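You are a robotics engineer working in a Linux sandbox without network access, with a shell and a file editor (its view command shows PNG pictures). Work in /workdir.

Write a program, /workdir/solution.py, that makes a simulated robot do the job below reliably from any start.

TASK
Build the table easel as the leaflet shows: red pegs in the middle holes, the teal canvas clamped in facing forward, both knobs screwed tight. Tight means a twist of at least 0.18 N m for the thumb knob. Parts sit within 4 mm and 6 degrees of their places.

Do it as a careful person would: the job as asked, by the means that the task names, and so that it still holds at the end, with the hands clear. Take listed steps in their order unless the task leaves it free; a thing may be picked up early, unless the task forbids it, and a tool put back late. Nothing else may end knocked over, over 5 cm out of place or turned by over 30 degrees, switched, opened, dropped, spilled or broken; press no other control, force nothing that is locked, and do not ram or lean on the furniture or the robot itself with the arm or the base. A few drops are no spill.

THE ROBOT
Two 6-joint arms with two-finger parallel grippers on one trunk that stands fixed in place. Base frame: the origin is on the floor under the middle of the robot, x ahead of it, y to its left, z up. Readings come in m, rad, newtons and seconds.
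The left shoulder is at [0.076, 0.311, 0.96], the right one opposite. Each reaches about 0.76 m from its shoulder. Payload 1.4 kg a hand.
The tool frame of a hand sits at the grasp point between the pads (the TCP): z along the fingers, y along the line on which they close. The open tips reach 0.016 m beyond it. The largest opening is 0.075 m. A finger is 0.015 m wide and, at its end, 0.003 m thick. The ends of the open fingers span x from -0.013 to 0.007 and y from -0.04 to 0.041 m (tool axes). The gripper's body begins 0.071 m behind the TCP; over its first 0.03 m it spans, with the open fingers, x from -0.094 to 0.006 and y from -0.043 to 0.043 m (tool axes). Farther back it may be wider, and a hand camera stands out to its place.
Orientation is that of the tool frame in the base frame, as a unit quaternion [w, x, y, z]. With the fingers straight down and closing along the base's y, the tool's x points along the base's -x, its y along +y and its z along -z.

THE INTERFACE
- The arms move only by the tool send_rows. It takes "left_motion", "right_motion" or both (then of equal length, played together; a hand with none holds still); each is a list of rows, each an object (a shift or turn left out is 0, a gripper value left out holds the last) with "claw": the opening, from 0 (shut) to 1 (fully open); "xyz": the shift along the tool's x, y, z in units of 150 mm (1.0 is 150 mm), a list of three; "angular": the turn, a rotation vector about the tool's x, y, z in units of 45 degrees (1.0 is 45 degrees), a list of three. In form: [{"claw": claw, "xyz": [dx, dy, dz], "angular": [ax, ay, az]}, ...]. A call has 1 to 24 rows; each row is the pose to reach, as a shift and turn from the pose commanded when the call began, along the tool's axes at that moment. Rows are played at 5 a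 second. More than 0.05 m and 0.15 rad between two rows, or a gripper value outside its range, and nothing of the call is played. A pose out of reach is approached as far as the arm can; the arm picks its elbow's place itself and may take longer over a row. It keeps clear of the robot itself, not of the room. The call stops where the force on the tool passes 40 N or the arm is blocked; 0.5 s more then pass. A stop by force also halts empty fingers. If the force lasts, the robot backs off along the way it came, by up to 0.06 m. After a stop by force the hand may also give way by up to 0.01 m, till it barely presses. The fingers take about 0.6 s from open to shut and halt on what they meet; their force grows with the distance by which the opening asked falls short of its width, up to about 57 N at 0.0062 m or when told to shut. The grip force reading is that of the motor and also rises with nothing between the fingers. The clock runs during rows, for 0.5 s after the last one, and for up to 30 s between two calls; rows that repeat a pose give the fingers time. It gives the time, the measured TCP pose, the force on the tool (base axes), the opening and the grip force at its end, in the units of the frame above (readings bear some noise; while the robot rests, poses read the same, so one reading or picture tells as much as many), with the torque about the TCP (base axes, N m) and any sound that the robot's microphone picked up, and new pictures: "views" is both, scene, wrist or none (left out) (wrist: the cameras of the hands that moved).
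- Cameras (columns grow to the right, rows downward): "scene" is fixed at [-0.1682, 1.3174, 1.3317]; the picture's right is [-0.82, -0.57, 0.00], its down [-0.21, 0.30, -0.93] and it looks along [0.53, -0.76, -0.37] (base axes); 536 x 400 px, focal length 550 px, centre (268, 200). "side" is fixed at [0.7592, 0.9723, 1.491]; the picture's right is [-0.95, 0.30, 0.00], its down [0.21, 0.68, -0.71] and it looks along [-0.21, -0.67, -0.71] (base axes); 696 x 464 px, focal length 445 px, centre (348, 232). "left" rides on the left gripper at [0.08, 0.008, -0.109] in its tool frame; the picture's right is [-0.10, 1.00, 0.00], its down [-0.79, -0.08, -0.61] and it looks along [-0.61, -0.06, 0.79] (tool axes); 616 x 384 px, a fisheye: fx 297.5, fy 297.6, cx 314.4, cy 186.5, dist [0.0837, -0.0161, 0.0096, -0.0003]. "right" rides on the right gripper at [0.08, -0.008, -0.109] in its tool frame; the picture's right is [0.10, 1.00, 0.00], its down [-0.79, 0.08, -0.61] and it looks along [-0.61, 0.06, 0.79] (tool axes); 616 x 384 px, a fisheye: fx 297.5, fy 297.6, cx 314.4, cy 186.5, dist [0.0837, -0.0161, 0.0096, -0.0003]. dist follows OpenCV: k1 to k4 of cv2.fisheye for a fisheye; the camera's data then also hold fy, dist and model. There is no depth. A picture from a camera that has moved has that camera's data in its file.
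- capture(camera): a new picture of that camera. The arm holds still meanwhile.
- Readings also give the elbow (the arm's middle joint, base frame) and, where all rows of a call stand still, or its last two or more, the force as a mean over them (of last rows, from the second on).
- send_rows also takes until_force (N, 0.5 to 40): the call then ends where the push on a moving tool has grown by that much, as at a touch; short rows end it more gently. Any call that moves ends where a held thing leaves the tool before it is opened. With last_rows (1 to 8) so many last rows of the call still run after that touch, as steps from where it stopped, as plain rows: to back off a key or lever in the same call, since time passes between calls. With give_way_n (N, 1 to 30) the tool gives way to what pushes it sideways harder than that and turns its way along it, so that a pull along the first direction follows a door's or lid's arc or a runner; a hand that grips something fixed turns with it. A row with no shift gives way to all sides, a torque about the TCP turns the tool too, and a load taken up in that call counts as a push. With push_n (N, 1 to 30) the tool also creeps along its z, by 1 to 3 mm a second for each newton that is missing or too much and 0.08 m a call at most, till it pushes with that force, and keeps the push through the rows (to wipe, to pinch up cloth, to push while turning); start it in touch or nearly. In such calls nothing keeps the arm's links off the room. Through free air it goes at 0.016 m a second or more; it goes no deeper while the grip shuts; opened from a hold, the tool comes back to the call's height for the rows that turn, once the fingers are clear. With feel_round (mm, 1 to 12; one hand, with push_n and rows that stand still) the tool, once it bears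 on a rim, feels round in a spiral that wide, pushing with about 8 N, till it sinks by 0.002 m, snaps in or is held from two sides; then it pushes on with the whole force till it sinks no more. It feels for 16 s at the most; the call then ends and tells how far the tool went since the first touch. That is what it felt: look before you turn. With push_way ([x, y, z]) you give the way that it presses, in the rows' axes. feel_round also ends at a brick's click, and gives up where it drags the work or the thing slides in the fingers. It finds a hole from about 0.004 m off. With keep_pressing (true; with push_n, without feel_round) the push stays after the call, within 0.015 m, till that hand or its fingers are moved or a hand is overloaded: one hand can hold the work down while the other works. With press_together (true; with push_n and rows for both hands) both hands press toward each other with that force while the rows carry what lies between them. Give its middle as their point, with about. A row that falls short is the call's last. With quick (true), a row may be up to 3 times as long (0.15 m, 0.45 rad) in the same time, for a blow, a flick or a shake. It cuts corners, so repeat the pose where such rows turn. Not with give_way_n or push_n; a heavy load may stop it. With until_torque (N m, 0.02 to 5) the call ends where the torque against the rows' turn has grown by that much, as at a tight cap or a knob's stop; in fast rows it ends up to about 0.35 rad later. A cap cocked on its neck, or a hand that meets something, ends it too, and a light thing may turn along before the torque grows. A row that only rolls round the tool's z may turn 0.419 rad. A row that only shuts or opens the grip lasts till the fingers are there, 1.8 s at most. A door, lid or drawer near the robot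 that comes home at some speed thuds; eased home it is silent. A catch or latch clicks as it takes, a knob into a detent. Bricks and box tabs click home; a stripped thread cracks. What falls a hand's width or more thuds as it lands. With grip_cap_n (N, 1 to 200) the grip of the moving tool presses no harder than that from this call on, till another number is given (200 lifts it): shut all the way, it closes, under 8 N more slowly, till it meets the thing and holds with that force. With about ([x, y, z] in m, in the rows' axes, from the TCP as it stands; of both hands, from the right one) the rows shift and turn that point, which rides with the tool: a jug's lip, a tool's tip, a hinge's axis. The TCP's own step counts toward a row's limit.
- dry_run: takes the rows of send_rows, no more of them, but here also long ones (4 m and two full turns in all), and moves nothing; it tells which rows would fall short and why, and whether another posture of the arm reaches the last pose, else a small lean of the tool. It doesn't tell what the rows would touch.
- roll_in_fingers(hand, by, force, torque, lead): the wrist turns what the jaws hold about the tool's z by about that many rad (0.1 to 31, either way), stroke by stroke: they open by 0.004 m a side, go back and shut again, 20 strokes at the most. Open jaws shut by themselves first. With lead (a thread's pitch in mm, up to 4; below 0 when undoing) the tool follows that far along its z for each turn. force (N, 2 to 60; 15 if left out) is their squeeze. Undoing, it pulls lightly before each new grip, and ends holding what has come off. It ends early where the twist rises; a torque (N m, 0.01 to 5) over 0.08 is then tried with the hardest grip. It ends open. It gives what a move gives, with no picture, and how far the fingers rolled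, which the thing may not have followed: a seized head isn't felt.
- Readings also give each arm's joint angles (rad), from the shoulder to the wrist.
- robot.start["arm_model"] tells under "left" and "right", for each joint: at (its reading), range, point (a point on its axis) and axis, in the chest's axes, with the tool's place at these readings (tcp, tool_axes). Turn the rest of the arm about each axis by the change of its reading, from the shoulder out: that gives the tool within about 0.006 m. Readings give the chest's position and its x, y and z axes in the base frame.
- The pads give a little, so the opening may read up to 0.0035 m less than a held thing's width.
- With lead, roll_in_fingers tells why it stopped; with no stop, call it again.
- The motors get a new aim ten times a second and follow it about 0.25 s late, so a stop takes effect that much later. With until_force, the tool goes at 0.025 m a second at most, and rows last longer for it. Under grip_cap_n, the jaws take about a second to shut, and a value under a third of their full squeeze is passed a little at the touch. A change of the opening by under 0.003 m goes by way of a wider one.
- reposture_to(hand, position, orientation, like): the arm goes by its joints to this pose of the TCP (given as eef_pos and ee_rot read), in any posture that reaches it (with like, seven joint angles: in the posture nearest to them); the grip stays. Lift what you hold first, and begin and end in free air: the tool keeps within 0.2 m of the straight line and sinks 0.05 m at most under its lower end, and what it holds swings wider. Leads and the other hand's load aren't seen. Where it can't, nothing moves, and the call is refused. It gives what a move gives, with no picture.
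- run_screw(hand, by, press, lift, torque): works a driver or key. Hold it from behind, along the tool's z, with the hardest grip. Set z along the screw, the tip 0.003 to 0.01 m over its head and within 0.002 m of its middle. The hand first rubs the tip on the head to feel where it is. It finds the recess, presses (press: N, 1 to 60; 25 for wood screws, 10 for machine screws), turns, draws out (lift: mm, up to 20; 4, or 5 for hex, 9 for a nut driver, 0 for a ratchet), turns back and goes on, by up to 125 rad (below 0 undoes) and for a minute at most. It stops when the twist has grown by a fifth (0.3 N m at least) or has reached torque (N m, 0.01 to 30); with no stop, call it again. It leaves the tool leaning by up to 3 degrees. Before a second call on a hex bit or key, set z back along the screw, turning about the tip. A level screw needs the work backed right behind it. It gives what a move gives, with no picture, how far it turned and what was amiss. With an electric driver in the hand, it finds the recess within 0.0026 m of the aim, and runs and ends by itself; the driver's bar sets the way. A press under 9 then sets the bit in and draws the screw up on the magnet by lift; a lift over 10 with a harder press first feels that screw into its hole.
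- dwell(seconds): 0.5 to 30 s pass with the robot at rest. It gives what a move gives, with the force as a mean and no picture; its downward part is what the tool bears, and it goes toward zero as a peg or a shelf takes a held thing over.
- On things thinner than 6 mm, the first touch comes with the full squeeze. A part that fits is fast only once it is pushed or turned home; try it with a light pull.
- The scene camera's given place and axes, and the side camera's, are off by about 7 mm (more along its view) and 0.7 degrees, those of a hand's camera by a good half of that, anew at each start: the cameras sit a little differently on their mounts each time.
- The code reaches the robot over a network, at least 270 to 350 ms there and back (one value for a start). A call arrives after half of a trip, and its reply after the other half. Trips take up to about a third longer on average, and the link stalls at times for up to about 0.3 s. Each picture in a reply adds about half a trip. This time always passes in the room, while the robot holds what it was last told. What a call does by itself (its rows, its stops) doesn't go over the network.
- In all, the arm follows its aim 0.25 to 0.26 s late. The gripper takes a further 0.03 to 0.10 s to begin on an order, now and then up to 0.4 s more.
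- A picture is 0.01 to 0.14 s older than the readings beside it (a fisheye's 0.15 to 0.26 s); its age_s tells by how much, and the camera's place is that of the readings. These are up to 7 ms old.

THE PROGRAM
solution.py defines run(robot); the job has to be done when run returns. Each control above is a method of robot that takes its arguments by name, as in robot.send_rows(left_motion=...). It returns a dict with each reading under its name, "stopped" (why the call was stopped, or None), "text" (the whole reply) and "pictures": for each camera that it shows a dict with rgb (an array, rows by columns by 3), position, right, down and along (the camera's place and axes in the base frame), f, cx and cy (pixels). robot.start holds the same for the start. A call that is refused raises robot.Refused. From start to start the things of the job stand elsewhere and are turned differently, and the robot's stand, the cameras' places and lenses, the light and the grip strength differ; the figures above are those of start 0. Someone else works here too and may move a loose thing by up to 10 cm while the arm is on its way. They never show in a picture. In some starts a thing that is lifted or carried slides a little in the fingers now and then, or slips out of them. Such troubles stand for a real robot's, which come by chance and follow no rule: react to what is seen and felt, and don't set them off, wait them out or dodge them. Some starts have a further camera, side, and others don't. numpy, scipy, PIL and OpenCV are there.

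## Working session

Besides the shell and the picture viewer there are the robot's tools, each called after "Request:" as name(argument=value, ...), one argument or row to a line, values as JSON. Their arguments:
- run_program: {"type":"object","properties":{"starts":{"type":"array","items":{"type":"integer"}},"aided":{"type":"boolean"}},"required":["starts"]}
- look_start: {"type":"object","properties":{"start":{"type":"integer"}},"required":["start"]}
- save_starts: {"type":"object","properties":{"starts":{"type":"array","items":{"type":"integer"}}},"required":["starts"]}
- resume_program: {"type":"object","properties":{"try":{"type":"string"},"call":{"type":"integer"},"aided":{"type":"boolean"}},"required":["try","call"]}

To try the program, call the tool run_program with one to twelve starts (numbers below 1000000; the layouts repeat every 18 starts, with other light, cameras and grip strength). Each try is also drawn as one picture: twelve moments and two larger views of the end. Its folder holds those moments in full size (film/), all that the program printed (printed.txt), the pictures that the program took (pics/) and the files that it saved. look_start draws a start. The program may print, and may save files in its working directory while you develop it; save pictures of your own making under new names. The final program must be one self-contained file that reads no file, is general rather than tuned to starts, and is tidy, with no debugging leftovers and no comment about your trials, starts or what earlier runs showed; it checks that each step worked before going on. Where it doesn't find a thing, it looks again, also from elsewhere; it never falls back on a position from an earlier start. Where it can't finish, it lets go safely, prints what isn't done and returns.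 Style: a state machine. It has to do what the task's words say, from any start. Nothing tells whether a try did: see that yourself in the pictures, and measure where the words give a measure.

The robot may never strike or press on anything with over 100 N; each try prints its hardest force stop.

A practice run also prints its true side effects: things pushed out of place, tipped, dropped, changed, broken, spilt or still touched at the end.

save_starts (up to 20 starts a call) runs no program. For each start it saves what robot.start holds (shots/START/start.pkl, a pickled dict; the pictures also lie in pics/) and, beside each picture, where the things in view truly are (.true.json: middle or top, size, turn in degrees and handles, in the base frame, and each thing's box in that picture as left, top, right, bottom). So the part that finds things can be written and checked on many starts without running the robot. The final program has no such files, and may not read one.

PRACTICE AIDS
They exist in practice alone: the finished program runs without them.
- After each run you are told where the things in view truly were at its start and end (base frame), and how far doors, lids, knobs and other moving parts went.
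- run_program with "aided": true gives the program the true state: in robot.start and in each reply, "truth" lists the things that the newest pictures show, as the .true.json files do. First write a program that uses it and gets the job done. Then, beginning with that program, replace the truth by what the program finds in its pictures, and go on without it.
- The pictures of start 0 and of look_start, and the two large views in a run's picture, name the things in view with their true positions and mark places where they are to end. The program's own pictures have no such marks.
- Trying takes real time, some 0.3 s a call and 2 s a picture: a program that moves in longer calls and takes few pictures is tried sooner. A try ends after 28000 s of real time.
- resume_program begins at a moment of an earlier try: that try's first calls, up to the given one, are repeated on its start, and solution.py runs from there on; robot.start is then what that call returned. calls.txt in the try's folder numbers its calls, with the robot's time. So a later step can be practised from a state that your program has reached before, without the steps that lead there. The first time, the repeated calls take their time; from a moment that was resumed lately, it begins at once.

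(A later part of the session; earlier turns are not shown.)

```bash
cd /workdir && cat src/k_fitting.py src/l_screwing.py
```

```text
from j_hands import *

# ---------------------------------------------------------------- fitting a part into its place

GAP = 0.006
RINGS = (0.0015, 0.0025, 0.0035, 0.0045, 0.002, 0.003)

# How far past its entry a part has to get to be surely in, and the force that takes it in.
ENTERING = {"upright": (0.008, 2.0), "peg": (0.008, 1.2), "ledge": (0.036, 0.4), "clamp": (0.036, 0.4),
            "rail": (0.007, 0.8), "knob": (0.002, 0.6), "cup": (0.006, 0.6)}


def misplacement(body, place):
    """How far a part on the easel is from its place: its middle's shift along the place's axes,
    and its angle."""
    E = inv(place.local) @ body.local
    E = E @ nearest_spin(body.kind, inv(E))
    return apply(E, body.shape.middle) - body.shape.middle, norm(rotvec(E))


def is_astray(body, place):
    return body.kind == "peg" and norm(misplacement(body, place)[0][:2]) > 0.012


def nearest_spin(kind, T):
    """Of the turns that leave a part the same, the one nearest to T."""
    if kind in ROUND:
        return turn(EZ, np.arctan2(T[1, 0] - T[0, 1], T[0, 0] + T[1, 1]))
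    return min(SPINS[kind], key=lambda spin: norm(rotvec(inv(spin) @ T)))


class Fitting:
    """A part on its way into its place. Its depth is how far it still has to go."""

    def __init__(self, hands, body, place):
        self.hands, self.belief, self.body, self.place = hands, hands.belief, body, place
        self.foot, self.arm, self.watcher = hands.belief.foot, None, None
        self.spin, self.beside, self.entered, self.clear = np.eye(4), np.zeros(3), False, place.entry + GAP
        self.uprights = sorted((b for b in self.belief.all("upright") if b.parent is self.foot and b is not body),
                               key=lambda b: abs(b.local[0, 3] - place.local[0, 3]))

    def axis_at(self, depth):
        """The place's frame at this depth, following the ledge or the uprights as they truly stand."""
        T = self.foot.pose @ off(self.place.local, depth)
        if self.body.kind == "cup":
            return self.belief.all("ledge")[0].pose @ shift(np.sign(self.place.local[0, 3]) * CUP_X, -0.001, depth)
        if self.body.kind in THREADED + ("peg", "knob"):
            errors = []
            for upright in self.uprights[:1 + (self.body.kind in THREADED)]:
                ideal = self.foot.pose @ BAR @ shift(np.sign(upright.local[0, 3]) * POST_X, 0, -MORTISE_DEPTH)
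                level = min(apply(inv(ideal), T[:3, 3])[2], STUD_END) * EZ
                errors.append(apply(upright.pose, level) - apply(ideal, level))
            T = moved(T, np.mean(errors, axis=0))
        return T

    def part_at(self, depth):
        return self.axis_at(depth) @ self.spin

    def tool_at(self, depth):
        return moved(self.part_at(depth), self.axes() @ self.beside) @ inv(self.body.local)

    def axes(self):
        return (self.foot.pose @ self.place.local)[:3, :3]

    def depth(self):
        return (inv(self.axis_at(0)) @ self.body.pose)[2, 3]

    def tips(self):
        """The points of the part that meet the easel first."""
        if self.body.kind in THREADED:
            return [apply(inv(self.place.local @ self.spin) @ BAR, (s * POST_X, 0, 0)) * vec(1, 1, 0) for s in BOTH]
        return [vec(0, 0, -0.02 * (self.body.kind == "peg"))]

    def misses(self):
        """How far those points are beside their way, along the place's axes."""
        tips = self.tips()
        return (apply(self.body.pose, tips) - apply(self.part_at(self.depth()), tips)) @ self.axes() * vec(1, 1, 0)

    def leeway(self):
        return np.clip(self.misses().mean(0), -0.004, 0.004)

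    def push(self, force):
        return -force * self.axes()[:, 2], apply(self.body.local, np.mean(self.tips(), axis=0))

    def look(self):
        return [self.hands.look(arm, self.body) for arm in (self.arm, self.watcher) if arm]

    def recheck(self):
        """Look again after a touch. Once the part is in, the easel guides it better than the
        pictures do."""
        self.belief.loosen(self.foot, BUMPED)
        self.belief.loosen(self.body, IN_HAND * 0.7, self.arm.tool())
        self.look()
        if self.entered:
            self.beside = self.leeway()
        print("seen", delta(self.part_at(0), self.body.pose), tr(self.hands.robot.last, self.body.kind))  #D

    def get_watched(self, depth):
        other = self.hands.other(self.arm)
        mate = {"upright": [self.foot], "cup": self.belief.all("ledge")}.get(self.body.kind, self.uprights)[0]
        lines = [self.tool_at(d) for d in np.linspace(0, self.clear, 4)] if self.body.parent is self.arm else []
        self.watcher = None
        if self.hands.watch(other, apply(self.part_at(depth), self.tips()), [self.body, mate], lines):
            self.watcher = other
            self.hands.look(other, self.body)

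    def look_over(self):
        """Look at the part on the easel with each hand's camera."""
        self.belief.loosen(self.body, ON_EASEL, self.body.pose)
        for arm in self.hands.arms.values():
            self.hands.views_of(arm, [self.foot, self.body], self.body.middle, 1)

    def at_entry(self):
        return self.depth() < self.place.entry + HOVER and np.abs(self.misses()).max() < 0.015

    def choose_spin(self):
        holds = self.hands.planner.fittings(self.body, self.place, -0.0012, arms=[self.arm],
                                            choices=[self.hands.as_held(self.body).grasp])
        if not holds:
            raise Trouble(f"the {self.body.kind} cannot go into its place as it is held")
        self.spin = holds[0].spin

    def approach(self):
        self.arm = self.body.parent
        self.choose_spin()
        self.hands.go(self.arm, self.tool_at(self.place.entry + HOVER), speed=0.12)
        self.belief.loosen(self.body, IN_HAND / 2, self.arm.tool())
        self.hands.look(self.arm, self.body)
        self.get_watched(self.place.entry)

    def line_up(self):
        for _ in range(3):
            self.hands.hover(self.arm, self.tool_at(self.clear))
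            if max(fit.quality for fit in self.look()) < NO_FIT:
                raise Trouble(f"the {self.body.kind} does not sit in the fingers as it did")
            print("lined", delta(self.part_at(self.place.entry), self.body.pose), "bias", self.arm.bias * 1e3)  #D
            miss = np.linalg.norm(self.misses() - self.beside, axis=1).max()
            if miss < 0.0018 and abs(self.depth() - self.clear) < 0.003:
                return
        if miss > 0.0075:
            raise Trouble(f"the {self.body.kind} stays {miss * 1000:.0f} mm beside its way in")

    def circle(self, radius, force):
        """Rub the part lightly round its aim, so that it drops in where the hole truly is."""
        angles = np.arange(12) * 2 * np.pi / 10
        tool = self.tool_at(self.place.entry - 0.003)
        Q = self.arm.solve(np.array([moved(tool, self.axes() @ vec(np.cos(a), np.sin(a), 0) * radius)
                                     for a in angles]))[0]
        self.hands.play(self.arm, shaken(Q + give(self.arm, Q, *self.push(force)), np.full(len(Q), 1.4)))
        print(" ring %.1f" % (radius * 1e3), delta(self.part_at(0), self.body.pose))  #D

    def advance(self, goal, force, stride=0.005, patience=4):
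        """Work the part in to this depth in short pushes, so that the soft wrist cannot cant it;
        shake harder while it sticks. Tells whether it got there."""
        stalls, least = 0, stride
        while stalls < patience:
            before = self.depth()
            aim = max(before - stride, goal - 0.002)
            self.hands.glide(self.arm, self.tool_at(aim), 0.003, 1.4 + 0.4 * stalls, self.push(force))
            print(" adv %.1f" % (aim * 1e3), delta(self.part_at(0), self.body.pose))  #D
            if self.depth() < goal + 0.0005:
                return True
            stalls = stalls + 1 if before - self.depth() < 0.0012 else 0
            stride = min(stride * 1.6, 0.02) if self.depth() < aim + 0.002 else least
        return False

    def feel_way_in(self):
        """Come down on the entry and search round it. Tells whether the part went in."""
        entry, (bite, force) = self.place.entry, ENTERING[self.body.kind]
        self.hands.glide(self.arm, self.tool_at(entry - 0.003), 0.002, push=self.push(force / 2))
        print(" in", delta(self.part_at(0), self.body.pose))  #D
        for radius in (0,) + RINGS:
            if radius:
                self.circle(radius, force)
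            if self.depth() < entry - 0.002 or not radius:
                self.beside = self.leeway() * bool(radius)
                self.advance(entry - bite, force, 0.004, 2)
                if self.depth() < entry - min(0.75 * bite, 0.012):
                    self.recheck()
                    return self.depth() < entry - 0.7 * bite
                self.beside = np.zeros(3)
        return False

    def enter(self):
        for attempt in range(5):
            self.beside = np.zeros(3)
            if attempt % 2:
                self.get_watched(self.place.entry)
            self.line_up()
            if self.feel_way_in():
                self.entered, self.beside = True, self.leeway()
                print("  entered", self.body.kind, attempt, self.beside[:2] * 1e3)  #D
                return
            self.back_out(self.clear)
            self.belief.loosen(self.foot, BUMPED)
            self.belief.loosen(self.body, IN_HAND * 0.7, self.arm.tool())
        raise Trouble(f"the {self.body.kind} does not go into its place")

    def back_out(self, depth):
        """Draw the part straight back to this depth."""
        self.arm.aim, self.entered = self.arm.q, False
        way = max(depth - self.depth(), 0) * self.axes()[:, 2]
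        self.hands.glide(self.arm, moved(self.arm.tool(), way), 0.003)

    def push_home(self, harder=0.0):
        force = harder + (1.5 if self.body.kind in ("upright", "peg") else 0.2)
        if self.depth() > 0.05:
            self.advance(self.depth() - 0.03, force)
            self.recheck()
        for extra in (0.0, 1.0, 2.5):
            self.advance(self.place.drop - 0.001, force + extra, patience=3)
            self.recheck()
            if self.depth() < -0.0055:
                if self.place.body is None or self.body.kind == "peg":
                    self.back_out(self.clear)
                raise Trouble(f"the {self.body.kind} meets nothing at its place")
            if self.depth() < self.place.drop + 0.0015:
                return

    def resting(self):
        """Where the part will rest once it is let go, and the doubt about that."""
        depth = max(self.depth() - 0.7 * self.place.drop, 0.0)
        spin = nearest_spin(self.body.kind, inv(self.axis_at(0)) @ self.body.pose)
        sag = 0.05 if self.body.kind in THREADED else 0.015
        return self.axis_at(depth) @ spin, (0.0015, 0.0015, 0.0015 + min(depth, 0.005), sag, 0.015, 0.01)

    def release(self):
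        """Let go of the part on the easel, take the hand away and see where the part rests."""
        hands, body, belief = self.hands, self.body, self.belief
        T, doubt = self.resting()
        hands.let_go(body, self.foot, T, np.zeros(6))
        self.place.body, body.missed = body, 1
        hands.withdraw(self.arm, self.axes()[:, 2] if body.kind == "canvas" else EZ)
        belief.loosen(body, doubt, body.pose)
        belief.loosen(self.foot, BUMPED)
        self.look()
        print("released", delta(self.part_at(0), body.pose), tr(hands.robot.last, body.kind), tr(hands.robot.last, "foot"))  #D

    def install(self):
        """Bring the held part to its place, put it in and take the hand away."""
        self.approach()
        self.enter()
        self.push_home()
        self.release()

    def holds_from(self, way, choices=None, ignored=()):
        holds = self.hands.planner.holds_along(self.body, pick_path(self.body.pose, way), 0.0008, choices, ignored=ignored)
        for hold in holds:
            hold.way = way
        return holds

    def holds_in_place(self, ignored=()):
        """The ways, best first, to get at the part where it sits on the easel."""
        return self.holds_from(self.axes()[:, 2], ignored=ignored)

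    def best_hold(self):
        for hold in self.holds_in_place():
            return hold
        raise Unsuited(f"no hand can get at the {self.body.kind} to push it home")

    def regrip(self):
        hold = self.best_hold()
        self.arm, self.entered = hold.arm, True
        self.hands.grip(self.body, hold)
        self.spin = nearest_spin(self.body.kind, inv(self.axis_at(0)) @ self.body.pose)
        self.get_watched(self.depth())

    def reseat(self):
        """Take hold again of a part that is not quite home, and push it home; a peg in the
        wrong hole comes out first."""
        astray = is_astray(self.body, self.place)
        self.regrip()
        if astray:
            self.back_out(self.clear)
            self.enter()
        self.recheck()
        self.push_home(1.0)
        self.release()


class Pressing(Fitting):
    """Pushes a peg that has crept out under the ledge back in, with the shut fingertips."""

    def look_over(self):
        """Look under the ledge. The peg counts as out unless the pictures show that it is in."""
        peg, belief = self.body, self.belief
        belief.put(peg, self.foot, self.axis_at(-0.007) @ turn(EX, rad(4)) @ shift(0, 0, 0.011), np.zeros(6))
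        belief.loosen(peg, (0.0005, 0.0005, 0.004, 0.02, 0.02, 0), peg.pose)
        for arm in self.hands.arms.values():
            self.hands.views_of(arm, [self.uprights[0], peg], apply(peg.pose, (0, -0.003, 0.009)), 1)
        peg.missed = 0

    def holds_in_place(self, ignored=()):
        return self.hands.planner.fittings(self.body, self.place, ignored=ignored)

    def reseat(self):
        hands, hold = self.hands, self.best_hold()
        arm, tool = hold.arm, hold.T
        print("  poke", arm.hand, POKES.index(hold.grasp), "%.2f %.1f" % (hold.worth, hold.gap * 1e3), tr(hands.robot.last, "peg"))  #D
        hands.go(arm, self.axis_at(self.place.entry + HOVER) @ tool, speed=0.12, opening=0.0)
        for depth in (0.028, 0.022):
            hands.look(arm, self.foot)
            hands.hover(arm, self.axis_at(depth) @ tool)
        try:
            for depth, force in ((0.004, 0.0), (-POKE_GAP, 1.5), (-POKE_GAP - 0.002, 3.0)):
                hands.glide(arm, self.axis_at(depth) @ tool, shake=1.5, push=(-force * self.axes()[:, 2], TIP_REACH * EZ))
                print(" poked", delta(self.axis_at(-POKE_GAP) @ tool, arm.tool()), tr(hands.robot.last, "peg"), tr(hands.robot.last, "foot"))  #D
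        finally:
            self.belief.loosen(self.foot, 3 * BUMPED)
            hands.glide(arm, self.axis_at(self.place.entry + HOVER) @ tool, 0.003)
        hands.look(arm, self.foot)
        self.body.missed = 1


class Leaning(Fitting):
    """Stands the canvas on the ledge, midway between the lip and the uprights, and leans it back."""

    STANCE = shift(0, -0.0025, 0) @ turn(EX, -rad(1.5))

    def tips(self):
        return [vec(s * CANVAS_X, 0, 0) for s in BOTH]

    def depth(self):
        return apply(inv(self.axis_at(0)) @ self.body.pose, self.tips())[:, 2].max()

    def leeway(self):
        return np.zeros(3)

    def enter(self):
        """Lower the canvas. While it lands on the lip, its far end is turned more to the uprights;
        while it lands to one side, it is aimed more to the other."""
        side = np.sign(inv(self.body.local)[0, 3])
        near, landings = shift(side * CANVAS_X, 0, 0), 0
        for attempt in range(6):
            swing = turn(EZ, -side * rad(0.5 + 0.8 * landings))
            self.spin = shift(0, 0.001 * landings, 0) @ near @ swing @ inv(near) @ self.STANCE
            if not self.watcher or attempt == 3:
                self.get_watched(self.place.entry)
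            self.line_up()
            self.hands.glide(self.arm, self.tool_at(-0.0025), 0.002, push=self.push(0.3))
            if self.depth() > 0.001:
                self.advance(0.0, 0.5, 0.003, 2)
            self.recheck()
            aside = self.misses()[0, 0]
            if self.depth() < 0.002 and abs(aside) < 0.0013 + 0.0003 * attempt:
                self.entered = True
                return
            landings += self.depth() >= 0.002
            self.beside = np.clip(self.beside - 0.6 * aside * EX, -0.003, 0.003)
            self.back_out(self.clear)
        raise Trouble("the canvas does not come down behind the ledge's lip")

    def push_home(self, harder=0.0):
        """The canvas needs no push."""

    def resting(self):
        return self.body.pose, (0.001, 0.002, 0.001, 0.04, 0.01, 0.015)

    def holds_in_place(self, ignored=()):
        """The hand comes from the side, to a strip that stands out beside an upright."""
        aside, holds = misplacement(self.body, self.place)[0][0], []
        for side in BOTH:
            inset = min(aside * side, 0)
            choices = [Grasp(shift(-side * inset, 0, 0) @ g.T, g.width, g.cost - 40 * inset)
                       for g in GRASPS["canvas"] if g.T[0, 3] * side > 0]
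            holds += self.holds_from(side * self.body.pose[:3, 0], choices, ignored)
        return sorted(holds, key=lambda hold: -hold.worth)

    def reseat(self):
        """Take hold of the canvas again and stand it anew."""
        self.regrip()
        if self.belief.all("clamp")[0].parent is self.foot:
            self.clear = 0.003
        self.back_out(self.clear)
        self.enter()
        self.release()
from k_fitting import *

# ---------------------------------------------------------------- screwing a knob on

ROLLS = rad(np.arange(0, 720, 6))
KNOB_WIDTH, KNOB_OPENING, PITCH = 0.0275, 0.042, 0.001
TWIST = 0.25
SHORTEST_STROKE = rad(45)


class Stroke:
    """A turn of the hand about a knob's axis, clockwise from the first angle to the last."""

    def __init__(self, arm, tool, first, last):
        self.arm, self.tool, self.first, self.last = arm, tool, first, last
        self.length = last - first
        self.worth = min(self.length, 3.2) * (1 - 2.5 * norm(apply(tool, WRIST_IN_TOOL)[:2]))

    def tool_at(self, angle):
        return turn(EZ, -angle) @ self.tool

    def angle_now(self, axis):
        middle = (self.first + self.last) / 2
        return middle + wrap(-yaw_of(inv(axis) @ self.arm.tool() @ inv(self.tool)) - middle)

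    def postures(self, axis, first, last):
        angles = np.linspace(first, last, 3 + int(abs(last - first) / 0.15))
        return self.arm.solve(np.array([axis @ self.tool_at(a) for a in angles]))[0]


def longest_stroke(room, axes, tool, least_spare):
    """The longest turn that the arm can make with this tool pose on a knob at each of these poses."""
    spins, good = np.array([turn(EZ, -a) for a in ROLLS[:len(ROLLS) // 2]]), True
    for axis in axes:
        Q, spare = room.arm.solve(axis @ spins @ tool)
        good = good & (spare > least_spare)
        if good.any():
            good[good] = room.gaps(Q[good]) > 0.003
    runs, count = ndimage.label(np.tile(good, 2))
    run = ROLLS[runs == 1 + np.argmax(np.bincount(runs)[1:])] if count else np.zeros(1)
    return Stroke(room.arm, tool, run[0], run[-1])


class Screwing(Fitting):
    """Sets a knob on its stud and turns it, stroke by stroke, until it is tight."""

    stroke = None

    def stroke_with(self, arm, tool, depths, least_spare=0.08):
        room = Room(arm, KNOB_OPENING, self.belief.placed([self.body]))
        return longest_stroke(room, [self.axis_at(depth) for depth in depths], tool, least_spare)

    def best_stroke(self):
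        return max((self.stroke_with(arm, grasp.T, (0.036, 0.006, 0.0))
                    for arm in self.hands.arms.values() for grasp in GRASPS["knob"]),
                   key=lambda stroke: stroke.worth)

    def choose_spin(self):
        for spare in (0.28, 0.18, 0.08):
            self.stroke = self.stroke_with(self.arm, inv(self.body.local), (self.place.entry + HOVER, 0.004), spare)
            if self.stroke.length > rad(55):
                break
        if self.stroke.length < rad(20):
            raise Trouble("the knob cannot be turned on its stud as it is held")
        self.spin = turn(EZ, -self.stroke.first)

    def clear_stroke(self):
        """Keep the watching arm out of the turning hand's way."""
        Q = self.stroke.postures(self.axis_at(self.depth()), self.stroke.first, self.stroke.last)
        if Room(self.arm, KNOB_OPENING, [], other=self.hands.other(self.arm)).gaps(Q).min() < 0.015:
            self.hands.park(self.hands.other(self.arm))
            self.watcher = None

    def install(self):
        """Set the held knob on its stud and give it a first turn, so that the thread takes."""
        self.approach()
        self.enter()
        self.advance(0.002, 0.6, 0.003, 2)
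        self.clear_stroke()
        self.turn_knob(self.depth(), 0.12)
        self.release()

    def turn_knob(self, depth, speed):
        """One stroke with the knob in the jaws. Tells how far it went and whether the twist ended it."""
        stroke, axis = self.stroke, self.axis_at(depth - 0.0015)
        first, stopped = stroke.angle_now(axis), False
        try:
            self.hands.follow(self.arm, stroke.postures(axis, first, stroke.last), speed, until_torque=TWIST)
        except Stopped as stop:
            if "torque" not in str(stop):
                raise
            stopped = True
        return stroke.angle_now(axis) - first, stopped

    def tighten(self):
        """Turn the knob on its stud until it rests on the rail and twice resists the full twist."""
        hands, knob, way = self.hands, self.body, self.axes()[:, 2]
        self.stroke = stroke = self.best_stroke()
        if stroke.length < SHORTEST_STROKE:
            raise Unsuited("no hand has room to turn the knob")
        self.arm = arm = stroke.arm
        print("  stroke", arm.hand, np.degrees([stroke.first, stroke.last, np.arccos(-stroke.tool[2, 2])]))  #D
        self.clear_stroke()
        hands.go(arm, self.axis_at(self.depth() + 0.03) @ stroke.tool_at(stroke.first), opening=KNOB_OPENING)
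        self.see_knob()
        hands.hover(arm, self.axis_at(self.depth() + 0.012) @ stroke.tool_at(stroke.first))
        stops = 0
        for count in range(int(12 * 2 * np.pi / stroke.length)):
            if count % 3 == 0 or stops:
                self.see_knob()
            depth = self.depth()
            hands.close_on(knob, arm, inv(knob.pose) @ self.axis_at(depth) @ stroke.tool_at(stroke.first), KNOB_WIDTH)
            try:
                turned_by, stopped = self.turn_knob(depth, 0.14 if depth > 0.0015 else 0.09)
            finally:
                hands.relax(arm)
                hands.jaws_to(arm, KNOB_OPENING)
            knob.local = off(knob.local, -min(turned_by / (2 * np.pi) * PITCH, max(depth, 0)))
            self.belief.loosen(knob, (0, 0, 0.0003, 0, 0, 0), knob.pose)
            self.belief.loosen(self.foot, BUMPED * (2 if stopped else 0.5))
            print("  turned %.0f" % np.degrees(turned_by), stopped, "depth %.1f" % (depth * 1e3), tr(hands.robot.last, "knob"))  #D
            stops = stops + 1 if stopped else 0
            if stops > 1 and turned_by < rad(40) or stops > 3:
                break
            axis = self.axis_at(self.depth())
            hands.follow(arm, stroke.postures(axis, stroke.angle_now(axis), stroke.first), 0.2)
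        self.see_knob()
        hands.line(arm, moved(arm.tool(), 0.035 * way))
        if stops < 2:
            raise Trouble("the knob turns on and on without getting tight")
        if self.depth() > 0.002:
            raise Trouble(f"the knob sticks {self.depth() * 1000:.0f} mm above the rail")

    def see_knob(self):
        fit = self.hands.look(self.arm, self.body)
        if fit.lines > 10 and fit.quality < NO_FIT:
            self.hands.lose(self.body, "is not on its stud")
```

```bash
cd /workdir && export OMP_NUM_THREADS=1 OPENBLAS_NUM_THREADS=1; (PYTHONPATH=$PYTHONPATH:/workdir python3 tmp/pg2.py 'runs/025_*' > tmp/o2.txt 2>&1 &); for s in 143 147; do echo "#### $s"; sed -n '/== SWEEP knob 9/,$p' runs/025_start$s/log.txt | grep -v "cand\|on easel\|turned\|grip miss\|opening\|misplacement canvas\|CHOOSE\| adv\|lined\|ring\|   at \|   way" | sed -n '/CHECK peg/,$p' | cut -c1-210 | head -75; done; cat tmp/o1.txt
```

```text
#### 143
== CHECK peg 2 call 772 t 1817 cpu 88
  look l 775 foo 0.82/93 lea 0.87/78 led 0.93/57 upr 0.83/45 upr 0.67/65 cla 0.72/39 rai 0.55/16 peg 0.64/10
  refused fit canvas 5.3
  look r 778 foo 0.72/76 lea 0.93/57 led 0.91/131 upr 0.86/8 upr 0.93/24 can 0.76/79 cla 0.88/44 rai 0.75/14 peg 0.94/9 peg 0.96/5
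  misplacement peg [  -0.5   -0.4    1.8] 4.3
== CHECK peg 3 call 778 t 1832 cpu 90
  look l 780 foo 0.56/104 lea 0.88/56 led 0.71/106 upr 0.74/69 upr 0.72/38 cla 0.70/24 rai 0.94/13 peg 0.39/7 peg 0.63/7
  look r 782 foo 0.71/72 lea 0.64/75 led 0.94/99 upr 0.87/38 upr 0.85/20 can 0.96/40 can 0.65/57 cla 0.60/27 rai 0.85/5 cup 0.70/10 peg 0.68/9
  misplacement peg [   0.1   -0.5    1.2] 4.0
== SWEEP cup 10 call 782 t 1841 cpu 91
  far []
== FETCH cup 10 call 782 t 1841 cpu 91
  fetch cup 0.87 False
  take cup 1.23 left 7 skew 0 
  look l 786 peg 0.96/99 cup 0.65/27
  look l 788 peg 0.94/99 cup 0.68/26
  look l 793 peg 0.96/96 cup 0.95/16
  in hand change [   0.1    0.1    1.0   -0.4    0.9    0.0]
== FIT cup 10 call 793 t 1870 cpu 93
  look l 796 foo 0.79/78 lea 0.99/22 led 0.92/92 upr 0.98/10 upr 0.83/4 cla 0.78/6 cup 0.64/16
  look r 799 foo 0.99/41 lea 0.97/21 led 0.92/112 upr 0.94/18 upr 0.85/25 can 0.68/68 cla 0.76/35 cup 0.63/10 peg 1.00/6 peg 0.80/7
  look l 801 foo 0.82/92 lea 1.00/14 led 0.87/76 upr 1.00/7 cup 0.61/16
  look r 802 foo 1.00/39 lea 0.99/19 led 0.91/112 upr 0.98/19 upr 0.90/25 can 0.64/75 cla 0.79/35 cup 0.56/10 peg 1.00/7 peg 0.83/7
 in [  -0.7   -0.5   10.1    0.1    0.1   -0.2]
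  look l 805 foo 0.83/120 lea 1.00/11 led 0.87/60 cup 0.59/16
  look r 806 foo 0.99/41 lea 0.97/20 led 0.96/90 upr 0.95/19 upr 0.89/25 can 0.63/75 cla 0.75/35 cup 0.55/10 peg 0.99/7 peg 0.88/6
seen [  -1.2   -0.8    4.4    0.1    0.2    0.1] [([0.326, 0.197, 0.853], -8.0, 8), ([0.686, 0.005, 0.754], 58.0, 0)]
  entered cup 0 [  -1.4   -0.4]
  look l 808 foo 0.83/123 lea 1.00/11 led 0.86/60 cup 0.61/16
  look r 809 foo 0.99/42 lea 0.97/21 led 0.97/88 upr 0.95/19 upr 0.92/25 can 0.63/75 cla 0.75/35 cup 0.53/10 peg 0.98/7 peg 0.91/6
seen [  -1.3    0.2    1.5    0.4    0.2   -0.2] [([0.326, 0.197, 0.85], -8.0, 8), ([0.686, 0.005, 0.754], 58.0, 0)]
  look l 813 foo 0.72/71 lea 0.90/37 led 0.87/63 upr 0.83/14 cla 0.88/18 cup 0.64/24
  look r 814 foo 0.99/42 lea 0.97/24 led 0.96/88 upr 0.96/19 upr 0.90/26 can 0.64/75 cla 0.77/34 cup 0.50/18 peg 0.98/7 peg 0.88/6
released [  -0.9    0.3    1.2    0.5    0.9   -0.2] [([0.326, 0.196, 0.85], -8.0, 8), ([0.686, 0.005, 0.754], 58.0, 0)] [([0.413, 0.132, 0.769], -46.0, 0)]
== CHECK cup 10 call 814 t 1911 cpu 96
  misplacement cup [  -0.9   -0.2   -0.0] 5.0
  misplacement cup [  -0.9   -0.2   -0.0] 5.0
== SWEEP cup 11 call 814 t 1911 cpu 96
  far []
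== FETCH cup 11 call 814 t 1911 cpu 96
  fetch cup 0.80 False
== ARRANGE cup 11 call 814 t 1911 cpu 96
  slide left 9 13 of 13
  look l 819 foo 0.62/146 lea 0.83/82 led 0.71/66 upr 0.69/29 can 0.55/16 cup 0.65/18 peg 0.57/8
  look l 821 foo 0.72/169 lea 0.74/81 led 0.48/39 upr 0.73/22 can 0.41/7 peg 0.86/6
  slid [   6.4   13.2    0.2   -0.1    0.6    4.2] [  -2.0    0.2    6.5   15.0  -29.3  -27.8]
  slid [   6.0   11.2    0.9    0.1    0.2    3.2] [  -3.5   -2.5   11.9   32.4  -51.1  -55.8]
  slid [  -1.1    1.7    0.4   -0.1    0.1    0.8] [  -9.0    0.2    7.5   35.6  -54.1  -60.9]
  slid [  -3.2    0.6   -0.4    0.1    0.6   -0.4] [ -13.7   -0.0   13.2   18.8  -57.8  -46.5]
  slid [  -7.5   -0.4   -1.3    0.2    1.0   -0.5] [ -22.8    3.3   13.7   -2.6  -64.4  -22.9]
  slid [ -12.4   -0.1   -0.9    0.2    0.5   -0.6] [ -43.1    7.9    9.9  -28.1  -61.1    5.1]
  slid [   2.8   -8.4   -0.8    0.4    0.3   -1.9] [ -29.3   11.3    4.7  -32.5  -62.7   18.7]
  slid [  -5.7   -5.2   -0.5   -0.0    0.1   -1.1] [ -35.3   16.4   -5.0  -44.0  -55.5   42.4]
  slid [   2.7   -3.4   -0.0   -0.2   -0.1   -0.6] [ -30.3   14.7   -5.1  -43.7  -52.5   43.4]
  slid [   1.3   -1.3   -0.2   -0.2   -0.1    0.5] [ -29.3   16.5  -13.5  -33.3  -54.2   34.6]
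  slid [   1.1    2.4   -0.0   -0.4    0.2    1.1] [ -31.2   15.1  -12.9  -29.4  -59.2   21.2]
  slid [   0.0    3.1   -0.4   -0.2    0.5    0.5] [ -33.5   11.3   -4.8  -36.4  -64.6   18.6]
  slid [   3.6   -2.6   -0.7    0.2    0.2   -0.6] [ -26.2   10.1   -3.5  -36.3  -67.2   21.0]
  slid [   3.2   -2.3   -0.4    0.2    0.1   -0.6] [ -20.0    9.3   -2.6  -36.2  -69.4   23.1]
  look l 841 foo 0.68/156 led 0.58/43 can 0.78/114 peg 0.30/5
  easel at [  -4.1   -1.6    0.1   -0.0    0.1   -0.9]
== FETCH cup 11 call 841 t 1971 cpu 101
  fetch cup 0.93 True
== RECOVER cup 11 call 841 t 1971 cpu 102
== FETCH cup 11 call 843 t 1976 cpu 102
  fetch cup 0.93 False
== ARRANGE cup 11 call 843 t 1976 cpu 102
Trouble while trying to slide the easel to where the hands can work on it: the easel cannot be slid to a better stand
== RECOVER cup 11 call 843 t 1976 cpu 104
== FETCH cup 11 call 845 t 1983 cpu 104
  fetch cup 0.93 False
== RECOVER cup 11 call 845 t 1983 cpu 106
== FETCH cup 11 call 847 t 1988 cpu 106
  fetch cup 0.93 False
== ARRANGE cup 11 call 847 t 1988 cpu 106
#### 147
== CHECK peg 2 call 794 t 1790 cpu 89
  look l 796 foo 0.84/42 lea 0.68/124 led 0.78/79 upr 0.85/23 upr 0.90/29 can 0.68/44 cla 0.27/20 peg 0.13/10 peg 0.00/5
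  look r 799 foo 0.72/66 lea 0.62/133 led 0.91/116 upr 0.89/72 upr 0.88/79 can 0.95/42 cla 0.83/50 rai 0.96/24 peg 0.09/6
  misplacement peg [  -0.2   -0.3    3.1] 4.0
  poke left 26 0.70 3.3 [([0.4, 0.273, 0.826], -130.0, 95), ([0.463, 0.35, 0.826], -143.0, 95)]
  look l 803 foo 0.72/92 lea 0.93/49 led 0.84/48 upr 0.87/23 can 0.66/29 cla 0.87/74 rai 0.94/74 peg 0.11/8
  look l 805 foo 0.74/98 lea 0.91/44 led 0.93/46 upr 0.89/23 can 0.66/29 cla 0.86/76 rai 0.95/71 peg 0.05/8
 poked [  -0.9    3.1  -12.5   -0.1   -0.4   -0.6] [([0.401, 0.273, 0.826], -130.0, 96), ([0.464, 0.35, 0.826], -155.0, 98)] [([0.453, 0.296, 0.769], -129.0, 0)]
 poked [  -0.9    2.5   -3.8   -0.1   -0.3   -0.5] [([0.405, 0.271, 0.826], -132.0, 96), ([0.471, 0.345, 0.826], -149.0, 96)] [([0.458, 0.292, 0.769], -131.0, 0)]
 poked [  -0.5    2.2    0.2   -0.1   -0.2   -0.3] [([0.407, 0.27, 0.826], -133.0, 95), ([0.474, 0.343, 0.826], -148.0, 96)] [([0.46, 0.29, 0.769], -131.0, 0)]
  look l 811 foo 0.76/85 lea 0.94/54 led 0.91/51 upr 0.92/26 can 0.66/29 cla 0.86/70 rai 0.96/77 peg 0.06/8
== CHECK peg 2 call 811 t 1839 cpu 92
  look l 813 foo 0.63/53 lea 0.85/84 led 0.57/92 upr 0.95/27 can 0.66/20 cla 0.74/54 rai 0.88/35 peg 0.01/10 peg 0.00/5
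  look r 816 foo 0.70/87 lea 0.49/87 led 0.88/103 upr 0.96/70 upr 0.91/79 can 0.76/27 cla 0.84/36 rai 0.97/36 peg 0.05/5 peg 0.12/5
  misplacement peg [  -0.2   -0.3    3.1] 4.0
  poke left 26 0.71 3.5 [([0.407, 0.27, 0.826], -133.0, 97), ([0.474, 0.343, 0.827], -144.0, 94)]
  look l 820 foo 0.74/97 lea 0.96/61 led 0.93/47 upr 0.82/23 can 0.63/29 cla 0.85/75 rai 0.93/81 peg 0.05/8
  look l 822 foo 0.72/96 lea 0.96/56 led 0.91/48 upr 0.89/23 can 0.64/28 cla 0.86/74 rai 0.93/70 peg 0.09/8
 poked [  -1.8    1.1  -13.0    0.1   -0.3   -0.2] [([0.407, 0.27, 0.826], -133.0, 95), ([0.474, 0.344, 0.826], -147.0, 94)] [([0.46, 0.29, 0.769], -131.0, 0)]
 poked [  -2.2   -0.8   -5.0    0.2   -0.4   -0.2] [([0.411, 0.269, 0.826], -134.0, 95), ([0.481, 0.34, 0.827], -145.0, 93)] [([0.465, 0.287, 0.769], -133.0, 0)]
 poked [  -2.7   -1.5   -2.0    0.3   -0.3   -0.1] [([0.413, 0.268, 0.826], -135.0, 95), ([0.484, 0.338, 0.827], -143.0, 93)] [([0.467, 0.286, 0.769], -134.0, 0)]
  look l 828 foo 0.76/88 lea 0.94/60 led 0.85/49 upr 0.89/27 can 0.62/29 cla 0.87/72 rai 0.95/80 peg 0.12/9
== CHECK peg 2 call 828 t 1886 cpu 94
  look l 830 foo 0.77/48 lea 0.94/110 led 0.80/94 upr 0.80/32 upr 0.98/26 can 0.63/48 cla 0.55/34 rai 0.81/29 peg 0.00/10 peg 0.00/5
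  look r 833 foo 0.62/99 lea 0.50/87 led 0.92/88 upr 0.91/83 upr 0.87/29 can 0.97/88 cla 0.94/16 rai 0.85/13 peg 0.21/7 peg 0.27/6
  misplacement peg [  -0.2   -0.4    3.2] 4.0
  poke left 26 0.74 4.1 [([0.413, 0.268, 0.826], -135.0, 95), ([0.484, 0.338, 0.827], -139.0, 92)]
  look l 837 foo 0.76/98 lea 0.95/57 led 0.88/47 upr 0.84/23 can 0.66/29 cla 0.86/75 rai 0.95/81 peg 0.08/9
  look l 839 foo 0.69/97 lea 0.92/58 led 0.88/47 upr 0.90/24 can 0.61/28 cla 0.86/74 rai 0.95/71 peg 0.06/9
 poked [   0.4    3.4  -11.6   -0.2   -0.3   -0.6] [([0.413, 0.268, 0.826], -135.0, 95), ([0.484, 0.338, 0.827], -138.0, 91)] [([0.467, 0.286, 0.769], -134.0, 0)]
 poked [  -1.1    1.5   -4.9    0.2   -0.6   -0.4] [([0.416, 0.267, 0.826], -136.0, 95), ([0.489, 0.335, 0.827], -138.0, 91)] [([0.471, 0.284, 0.769], -135.0, 0)]
 poked [  -2.0    1.1   -1.7    0.2   -0.2   -0.3] [([0.418, 0.267, 0.826], -137.0, 95), ([0.492, 0.333, 0.827], -137.0, 91)] [([0.472, 0.283, 0.769], -136.0, 0)]
  look l 845 foo 0.75/91 lea 0.96/54 led 0.91/51 upr 0.93/24 can 0.60/28 cla 0.86/72 rai 0.95/79 peg 0.49/10
== CHECK peg 2 call 845 t 1931 cpu 95
  look l 847 foo 0.73/62 lea 0.89/71 led 0.89/95 upr 0.88/23 upr 0.88/23 can 0.65/54 cla 0.75/50 rai 0.91/46 peg 0.15/10 peg 0.11/6
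  look r 850 foo 0.73/91 lea 0.58/95 led 0.90/113 upr 0.73/62 upr 0.89/66 can 0.97/28 can 0.96/5 cla 0.82/31 rai 0.97/18 peg 0.30/6 peg 0.14/6
  misplacement peg [  -0.1   -0.4    3.2] 4.0
  poke left 26 0.75 4.3 [([0.418, 0.267, 0.826], -137.0, 95), ([0.492, 0.333, 0.827], -132.0, 89)]
  look l 854 foo 0.76/92 lea 0.97/59 led 0.90/49 upr 0.94/25 can 0.57/28 cla 0.87/73 rai 0.96/74 peg 0.56/10
  look l 856 foo 0.76/96 lea 0.95/56 led 0.86/47 upr 0.86/25 can 0.61/28 cla 0.84/76 rai 0.95/73 peg 0.19/9
 poked [   1.0    3.1  -10.5   -0.1   -0.1   -0.6] [([0.418, 0.267, 0.826], -137.0, 95), ([0.492, 0.333, 0.827], -132.0, 89)] [([0.472, 0.283, 0.769], -136.0, 0)]
 poked [  -0.7    1.6   -3.7   -0.0   -0.4   -0.6] [([0.422, 0.265, 0.826], -138.0, 95), ([0.497, 0.33, 0.827], -134.0, 89)] [([0.476, 0.28, 0.769], -137.0, 0)]
 poked [  -1.7    0.9   -0.2    0.1   -0.1   -0.3] [([0.424, 0.265, 0.826], -139.0, 95), ([0.5, 0.328, 0.827], -131.0, 88)] [([0.479, 0.279, 0.769], -138.0, 0)]
  look l 862 foo 0.73/89 lea 0.97/53 led 0.90/54 upr 0.99/4 upr 0.90/26 can 0.59/28 cla 0.87/73 rai 0.96/82 peg 0.77/10
== CHECK peg 2 call 862 t 1976 cpu 97
  look l 864 foo 0.67/55 lea 0.96/134 led 0.63/66 upr 0.94/17 can 0.65/65 cla 0.84/57 rai 0.94/65 peg 0.10/8 kno 0.99/14
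  look r 867 foo 0.77/100 lea 0.55/61 led 0.92/108 upr 0.91/39 upr 0.90/67 can 0.90/31 can 1.00/21 cla 0.82/24 peg 0.46/5 peg 0.19/5
  misplacement peg [  -0.1   -0.4    3.2] 4.0
== CHECK peg 3 call 867 t 1988 cpu 98
  look l 869 foo 0.63/66 lea 0.83/91 led 0.74/82 upr 0.87/24 upr 0.91/22 can 0.80/56 cla 0.85/44 rai 0.86/34 peg 0.64/11 peg 0.11/10 kno 0.88/5
  look r 871 foo 0.80/69 lea 0.58/74 led 0.90/51 upr 0.53/21 upr 0.82/36 peg 0.20/8
  misplacement peg [   0.7   -0.2    3.0] 4.0
  poke left 26 0.75 4.3 [([0.424, 0.265, 0.826], -139.0, 95), ([0.5, 0.328, 0.828], -128.0, 88)]
  look l 875 foo 0.79/103 led 0.84/73 upr 0.74/26 upr 0.70/4 can 0.73/53 cla 0.91/66 rai 0.95/77 peg 0.12/9
  look l 877 foo 0.70/98 led 0.80/69 upr 0.70/26 upr 0.74/4 can 0.75/57 cla 0.89/66 rai 0.94/78 peg 0.05/6
 poked [  -1.5    2.2  -11.8    0.0   -0.7   -0.4] [([0.425, 0.263, 0.826], -140.0, 96), ([0.501, 0.328, 0.828], -126.0, 87)] [([0.479, 0.278, 0.769], -138.0, 0)]
 poked [   1.0    1.1   -2.4    0.2   -0.2   -0.5] [([0.429, 0.254, 0.826], -139.0, 94), ([0.502, 0.322, 0.828], -125.0, 87)] [([0.482, 0.272, 0.769], -136.0, 0)]
 poked [   1.4    0.7    0.1   -0.1    0.2   -1.0] [([0.431, 0.252, 0.826], -139.0, 94), ([0.502, 0.321, 0.828], -124.0, 87)] [([0.483, 0.27, 0.769], -135.0, 0)]
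  look l 883 foo 0.73/91 led 0.83/77 upr 0.68/27 upr 0.46/5 can 0.75/52 cla 0.90/65 rai 0.94/77 peg 0.09/8
== CHECK peg 3 call 883 t 2026 cpu 99
  look l 885 foo 0.80/93 lea 1.00/8 led 0.88/101 upr 0.74/27 upr 0.88/25 can 0.64/50 cla 0.89/50 rai 0.94/75 peg 0.66/12 peg 0.04/8
  look r 888 foo 0.83/76 lea 0.52/56 led 0.86/69 upr 0.72/32 upr 0.82/40 can 0.74/44 cla 0.79/12 cup 0.86/22 peg 0.23/5
  misplacement peg [   0.6   -0.2    3.0] 4.0
  poke left 26 0.77 4.3 [([0.431, 0.252, 0.827], -139.0, 93), ([0.502, 0.321, 0.828], -124.0, 87)]
  look l 892 foo 0.81/96 led 0.81/72 upr 0.70/26 upr 0.57/4 can 0.75/54 cla 0.90/67 rai 0.93/77 peg 0.05/8
  look l 894 foo 0.80/105 led 0.94/73 upr 0.74/28 upr 0.61/4 can 0.74/53 cla 0.89/62 rai 0.93/77 peg 0.09/9
 poked [   1.9    3.7  -12.3   -0.2   -0.0   -0.9] [([0.43, 0.252, 0.827], -136.0, 93), ([0.502, 0.321, 0.828], -126.0, 88)] [([0.483, 0.27, 0.769], -135.0, 0)]
 poked [   3.6    1.9   -2.8   -0.2    0.8   -1.2] [([0.435, 0.243, 0.827], -136.0, 92), ([0.503, 0.315, 0.828], -124.0, 88)] [([0.486, 0.264, 0.769], -133.0, 0)]
 poked [   4.2    1.5   -1.1   -0.0    0.4   -1.1] [([0.436, 0.242, 0.827], -136.0, 91), ([0.503, 0.314, 0.828], -125.0, 88)] [([0.487, 0.263, 0.769], -133.0, 0)]
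  refused fit ledge 5.6
  look l 900 foo 0.68/94 led 0.94/80 upr 0.78/27 upr 0.61/4 can 0.77/53 cla 0.92/65 rai 0.95/77 peg 0.15/6
== CHECK peg 3 call 900 t 2068 cpu 101
  look l 902 foo 0.70/73 led 0.71/50 upr 0.96/14 upr 0.81/11 can 0.75/36 cla 0.88/73 rai 0.96/77 peg 0.00/5 kno 0.93/15
  look r 905 foo 0.78/95 lea 0.57/67 led 0.82/47 upr 0.57/13 upr 0.85/13 can 0.95/79 peg 0.95/25 cup 0.75/19 peg 0.49/12
  misplacement peg [   0.6   -1.3   10.3] 5.2
```

```bash
cd /workdir && cp -r src old/src16 && cat tmp/o1.txt | tail -60; echo ------; cat tmp/o2.txt | tail -80; wc -l src/*.py
```

```text
------
025 142  |  0.1  1.8  1.5  1.5  1.9  1.9  2.7 t83 |  0.5  0.4    -    -    -  1.5  0.6 t83 147 146
025 144  | -0.4  1.5  1.8  1.5  1.9  3.2  3.2 t83 |  1.4  1.2  1.0  1.5  1.8  1.3 -0.2 t82 265 352
025 145  |  0.7  1.3  1.6  1.6  2.6  2.6  1.8 t83 |  1.3  0.9  0.4  0.4  1.4  2.4  2.0 t83 183 235
025 146  |  0.4  0.1  0.8  0.1  0.5  1.4  1.5 t83 |  2.2  0.6  0.5  0.6  0.7  0.6  0.6 t83 195 222
025 147  |  3.2  3.0  2.5  2.9 13.6 12.8 13.5 t97 |  0.3  0.1  1.0  1.0 13.3  5.0  4.4 t82 183 326
025 151  |  0.8  0.1 -0.2  0.1  0.9  2.0  1.0 t83 |  2.7  0.7  0.7  1.0  1.7  1.7  2.1 t83 289 193
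025 153  |  1.7  0.1  0.3  0.7  1.6  1.6  0.7 t83 |  1.7  0.6  1.1  0.5  1.0  0.9  0.9 t83 297 212
025 155  |  0.2  1.0  0.4  0.4  0.8  1.8  1.9 t83 |  1.6  0.7  1.0  1.0  1.0  1.8  1.3 t83 207 179
025 157  | -0.3 -0.0 -0.0 -0.0  1.3  0.8  1.3 t83 |  2.5  0.2  0.3  0.2  1.2  1.2  1.9 t83 188 207
   165 src/a_geom.py
   152 src/b_shapes.py
   123 src/c_parts.py
   240 src/d_vision.py
   336 src/e_belief.py
   324 src/f_motion.py
    93 src/g_survey.py
   233 src/ga_finding.py
   376 src/h_plans.py
   198 src/i_stand.py
   270 src/j_hands.py
   376 src/k_fitting.py
   137 src/l_screwing.py
   252 src/m_pushing.py
   555 src/n_job.py
  3830 total
```

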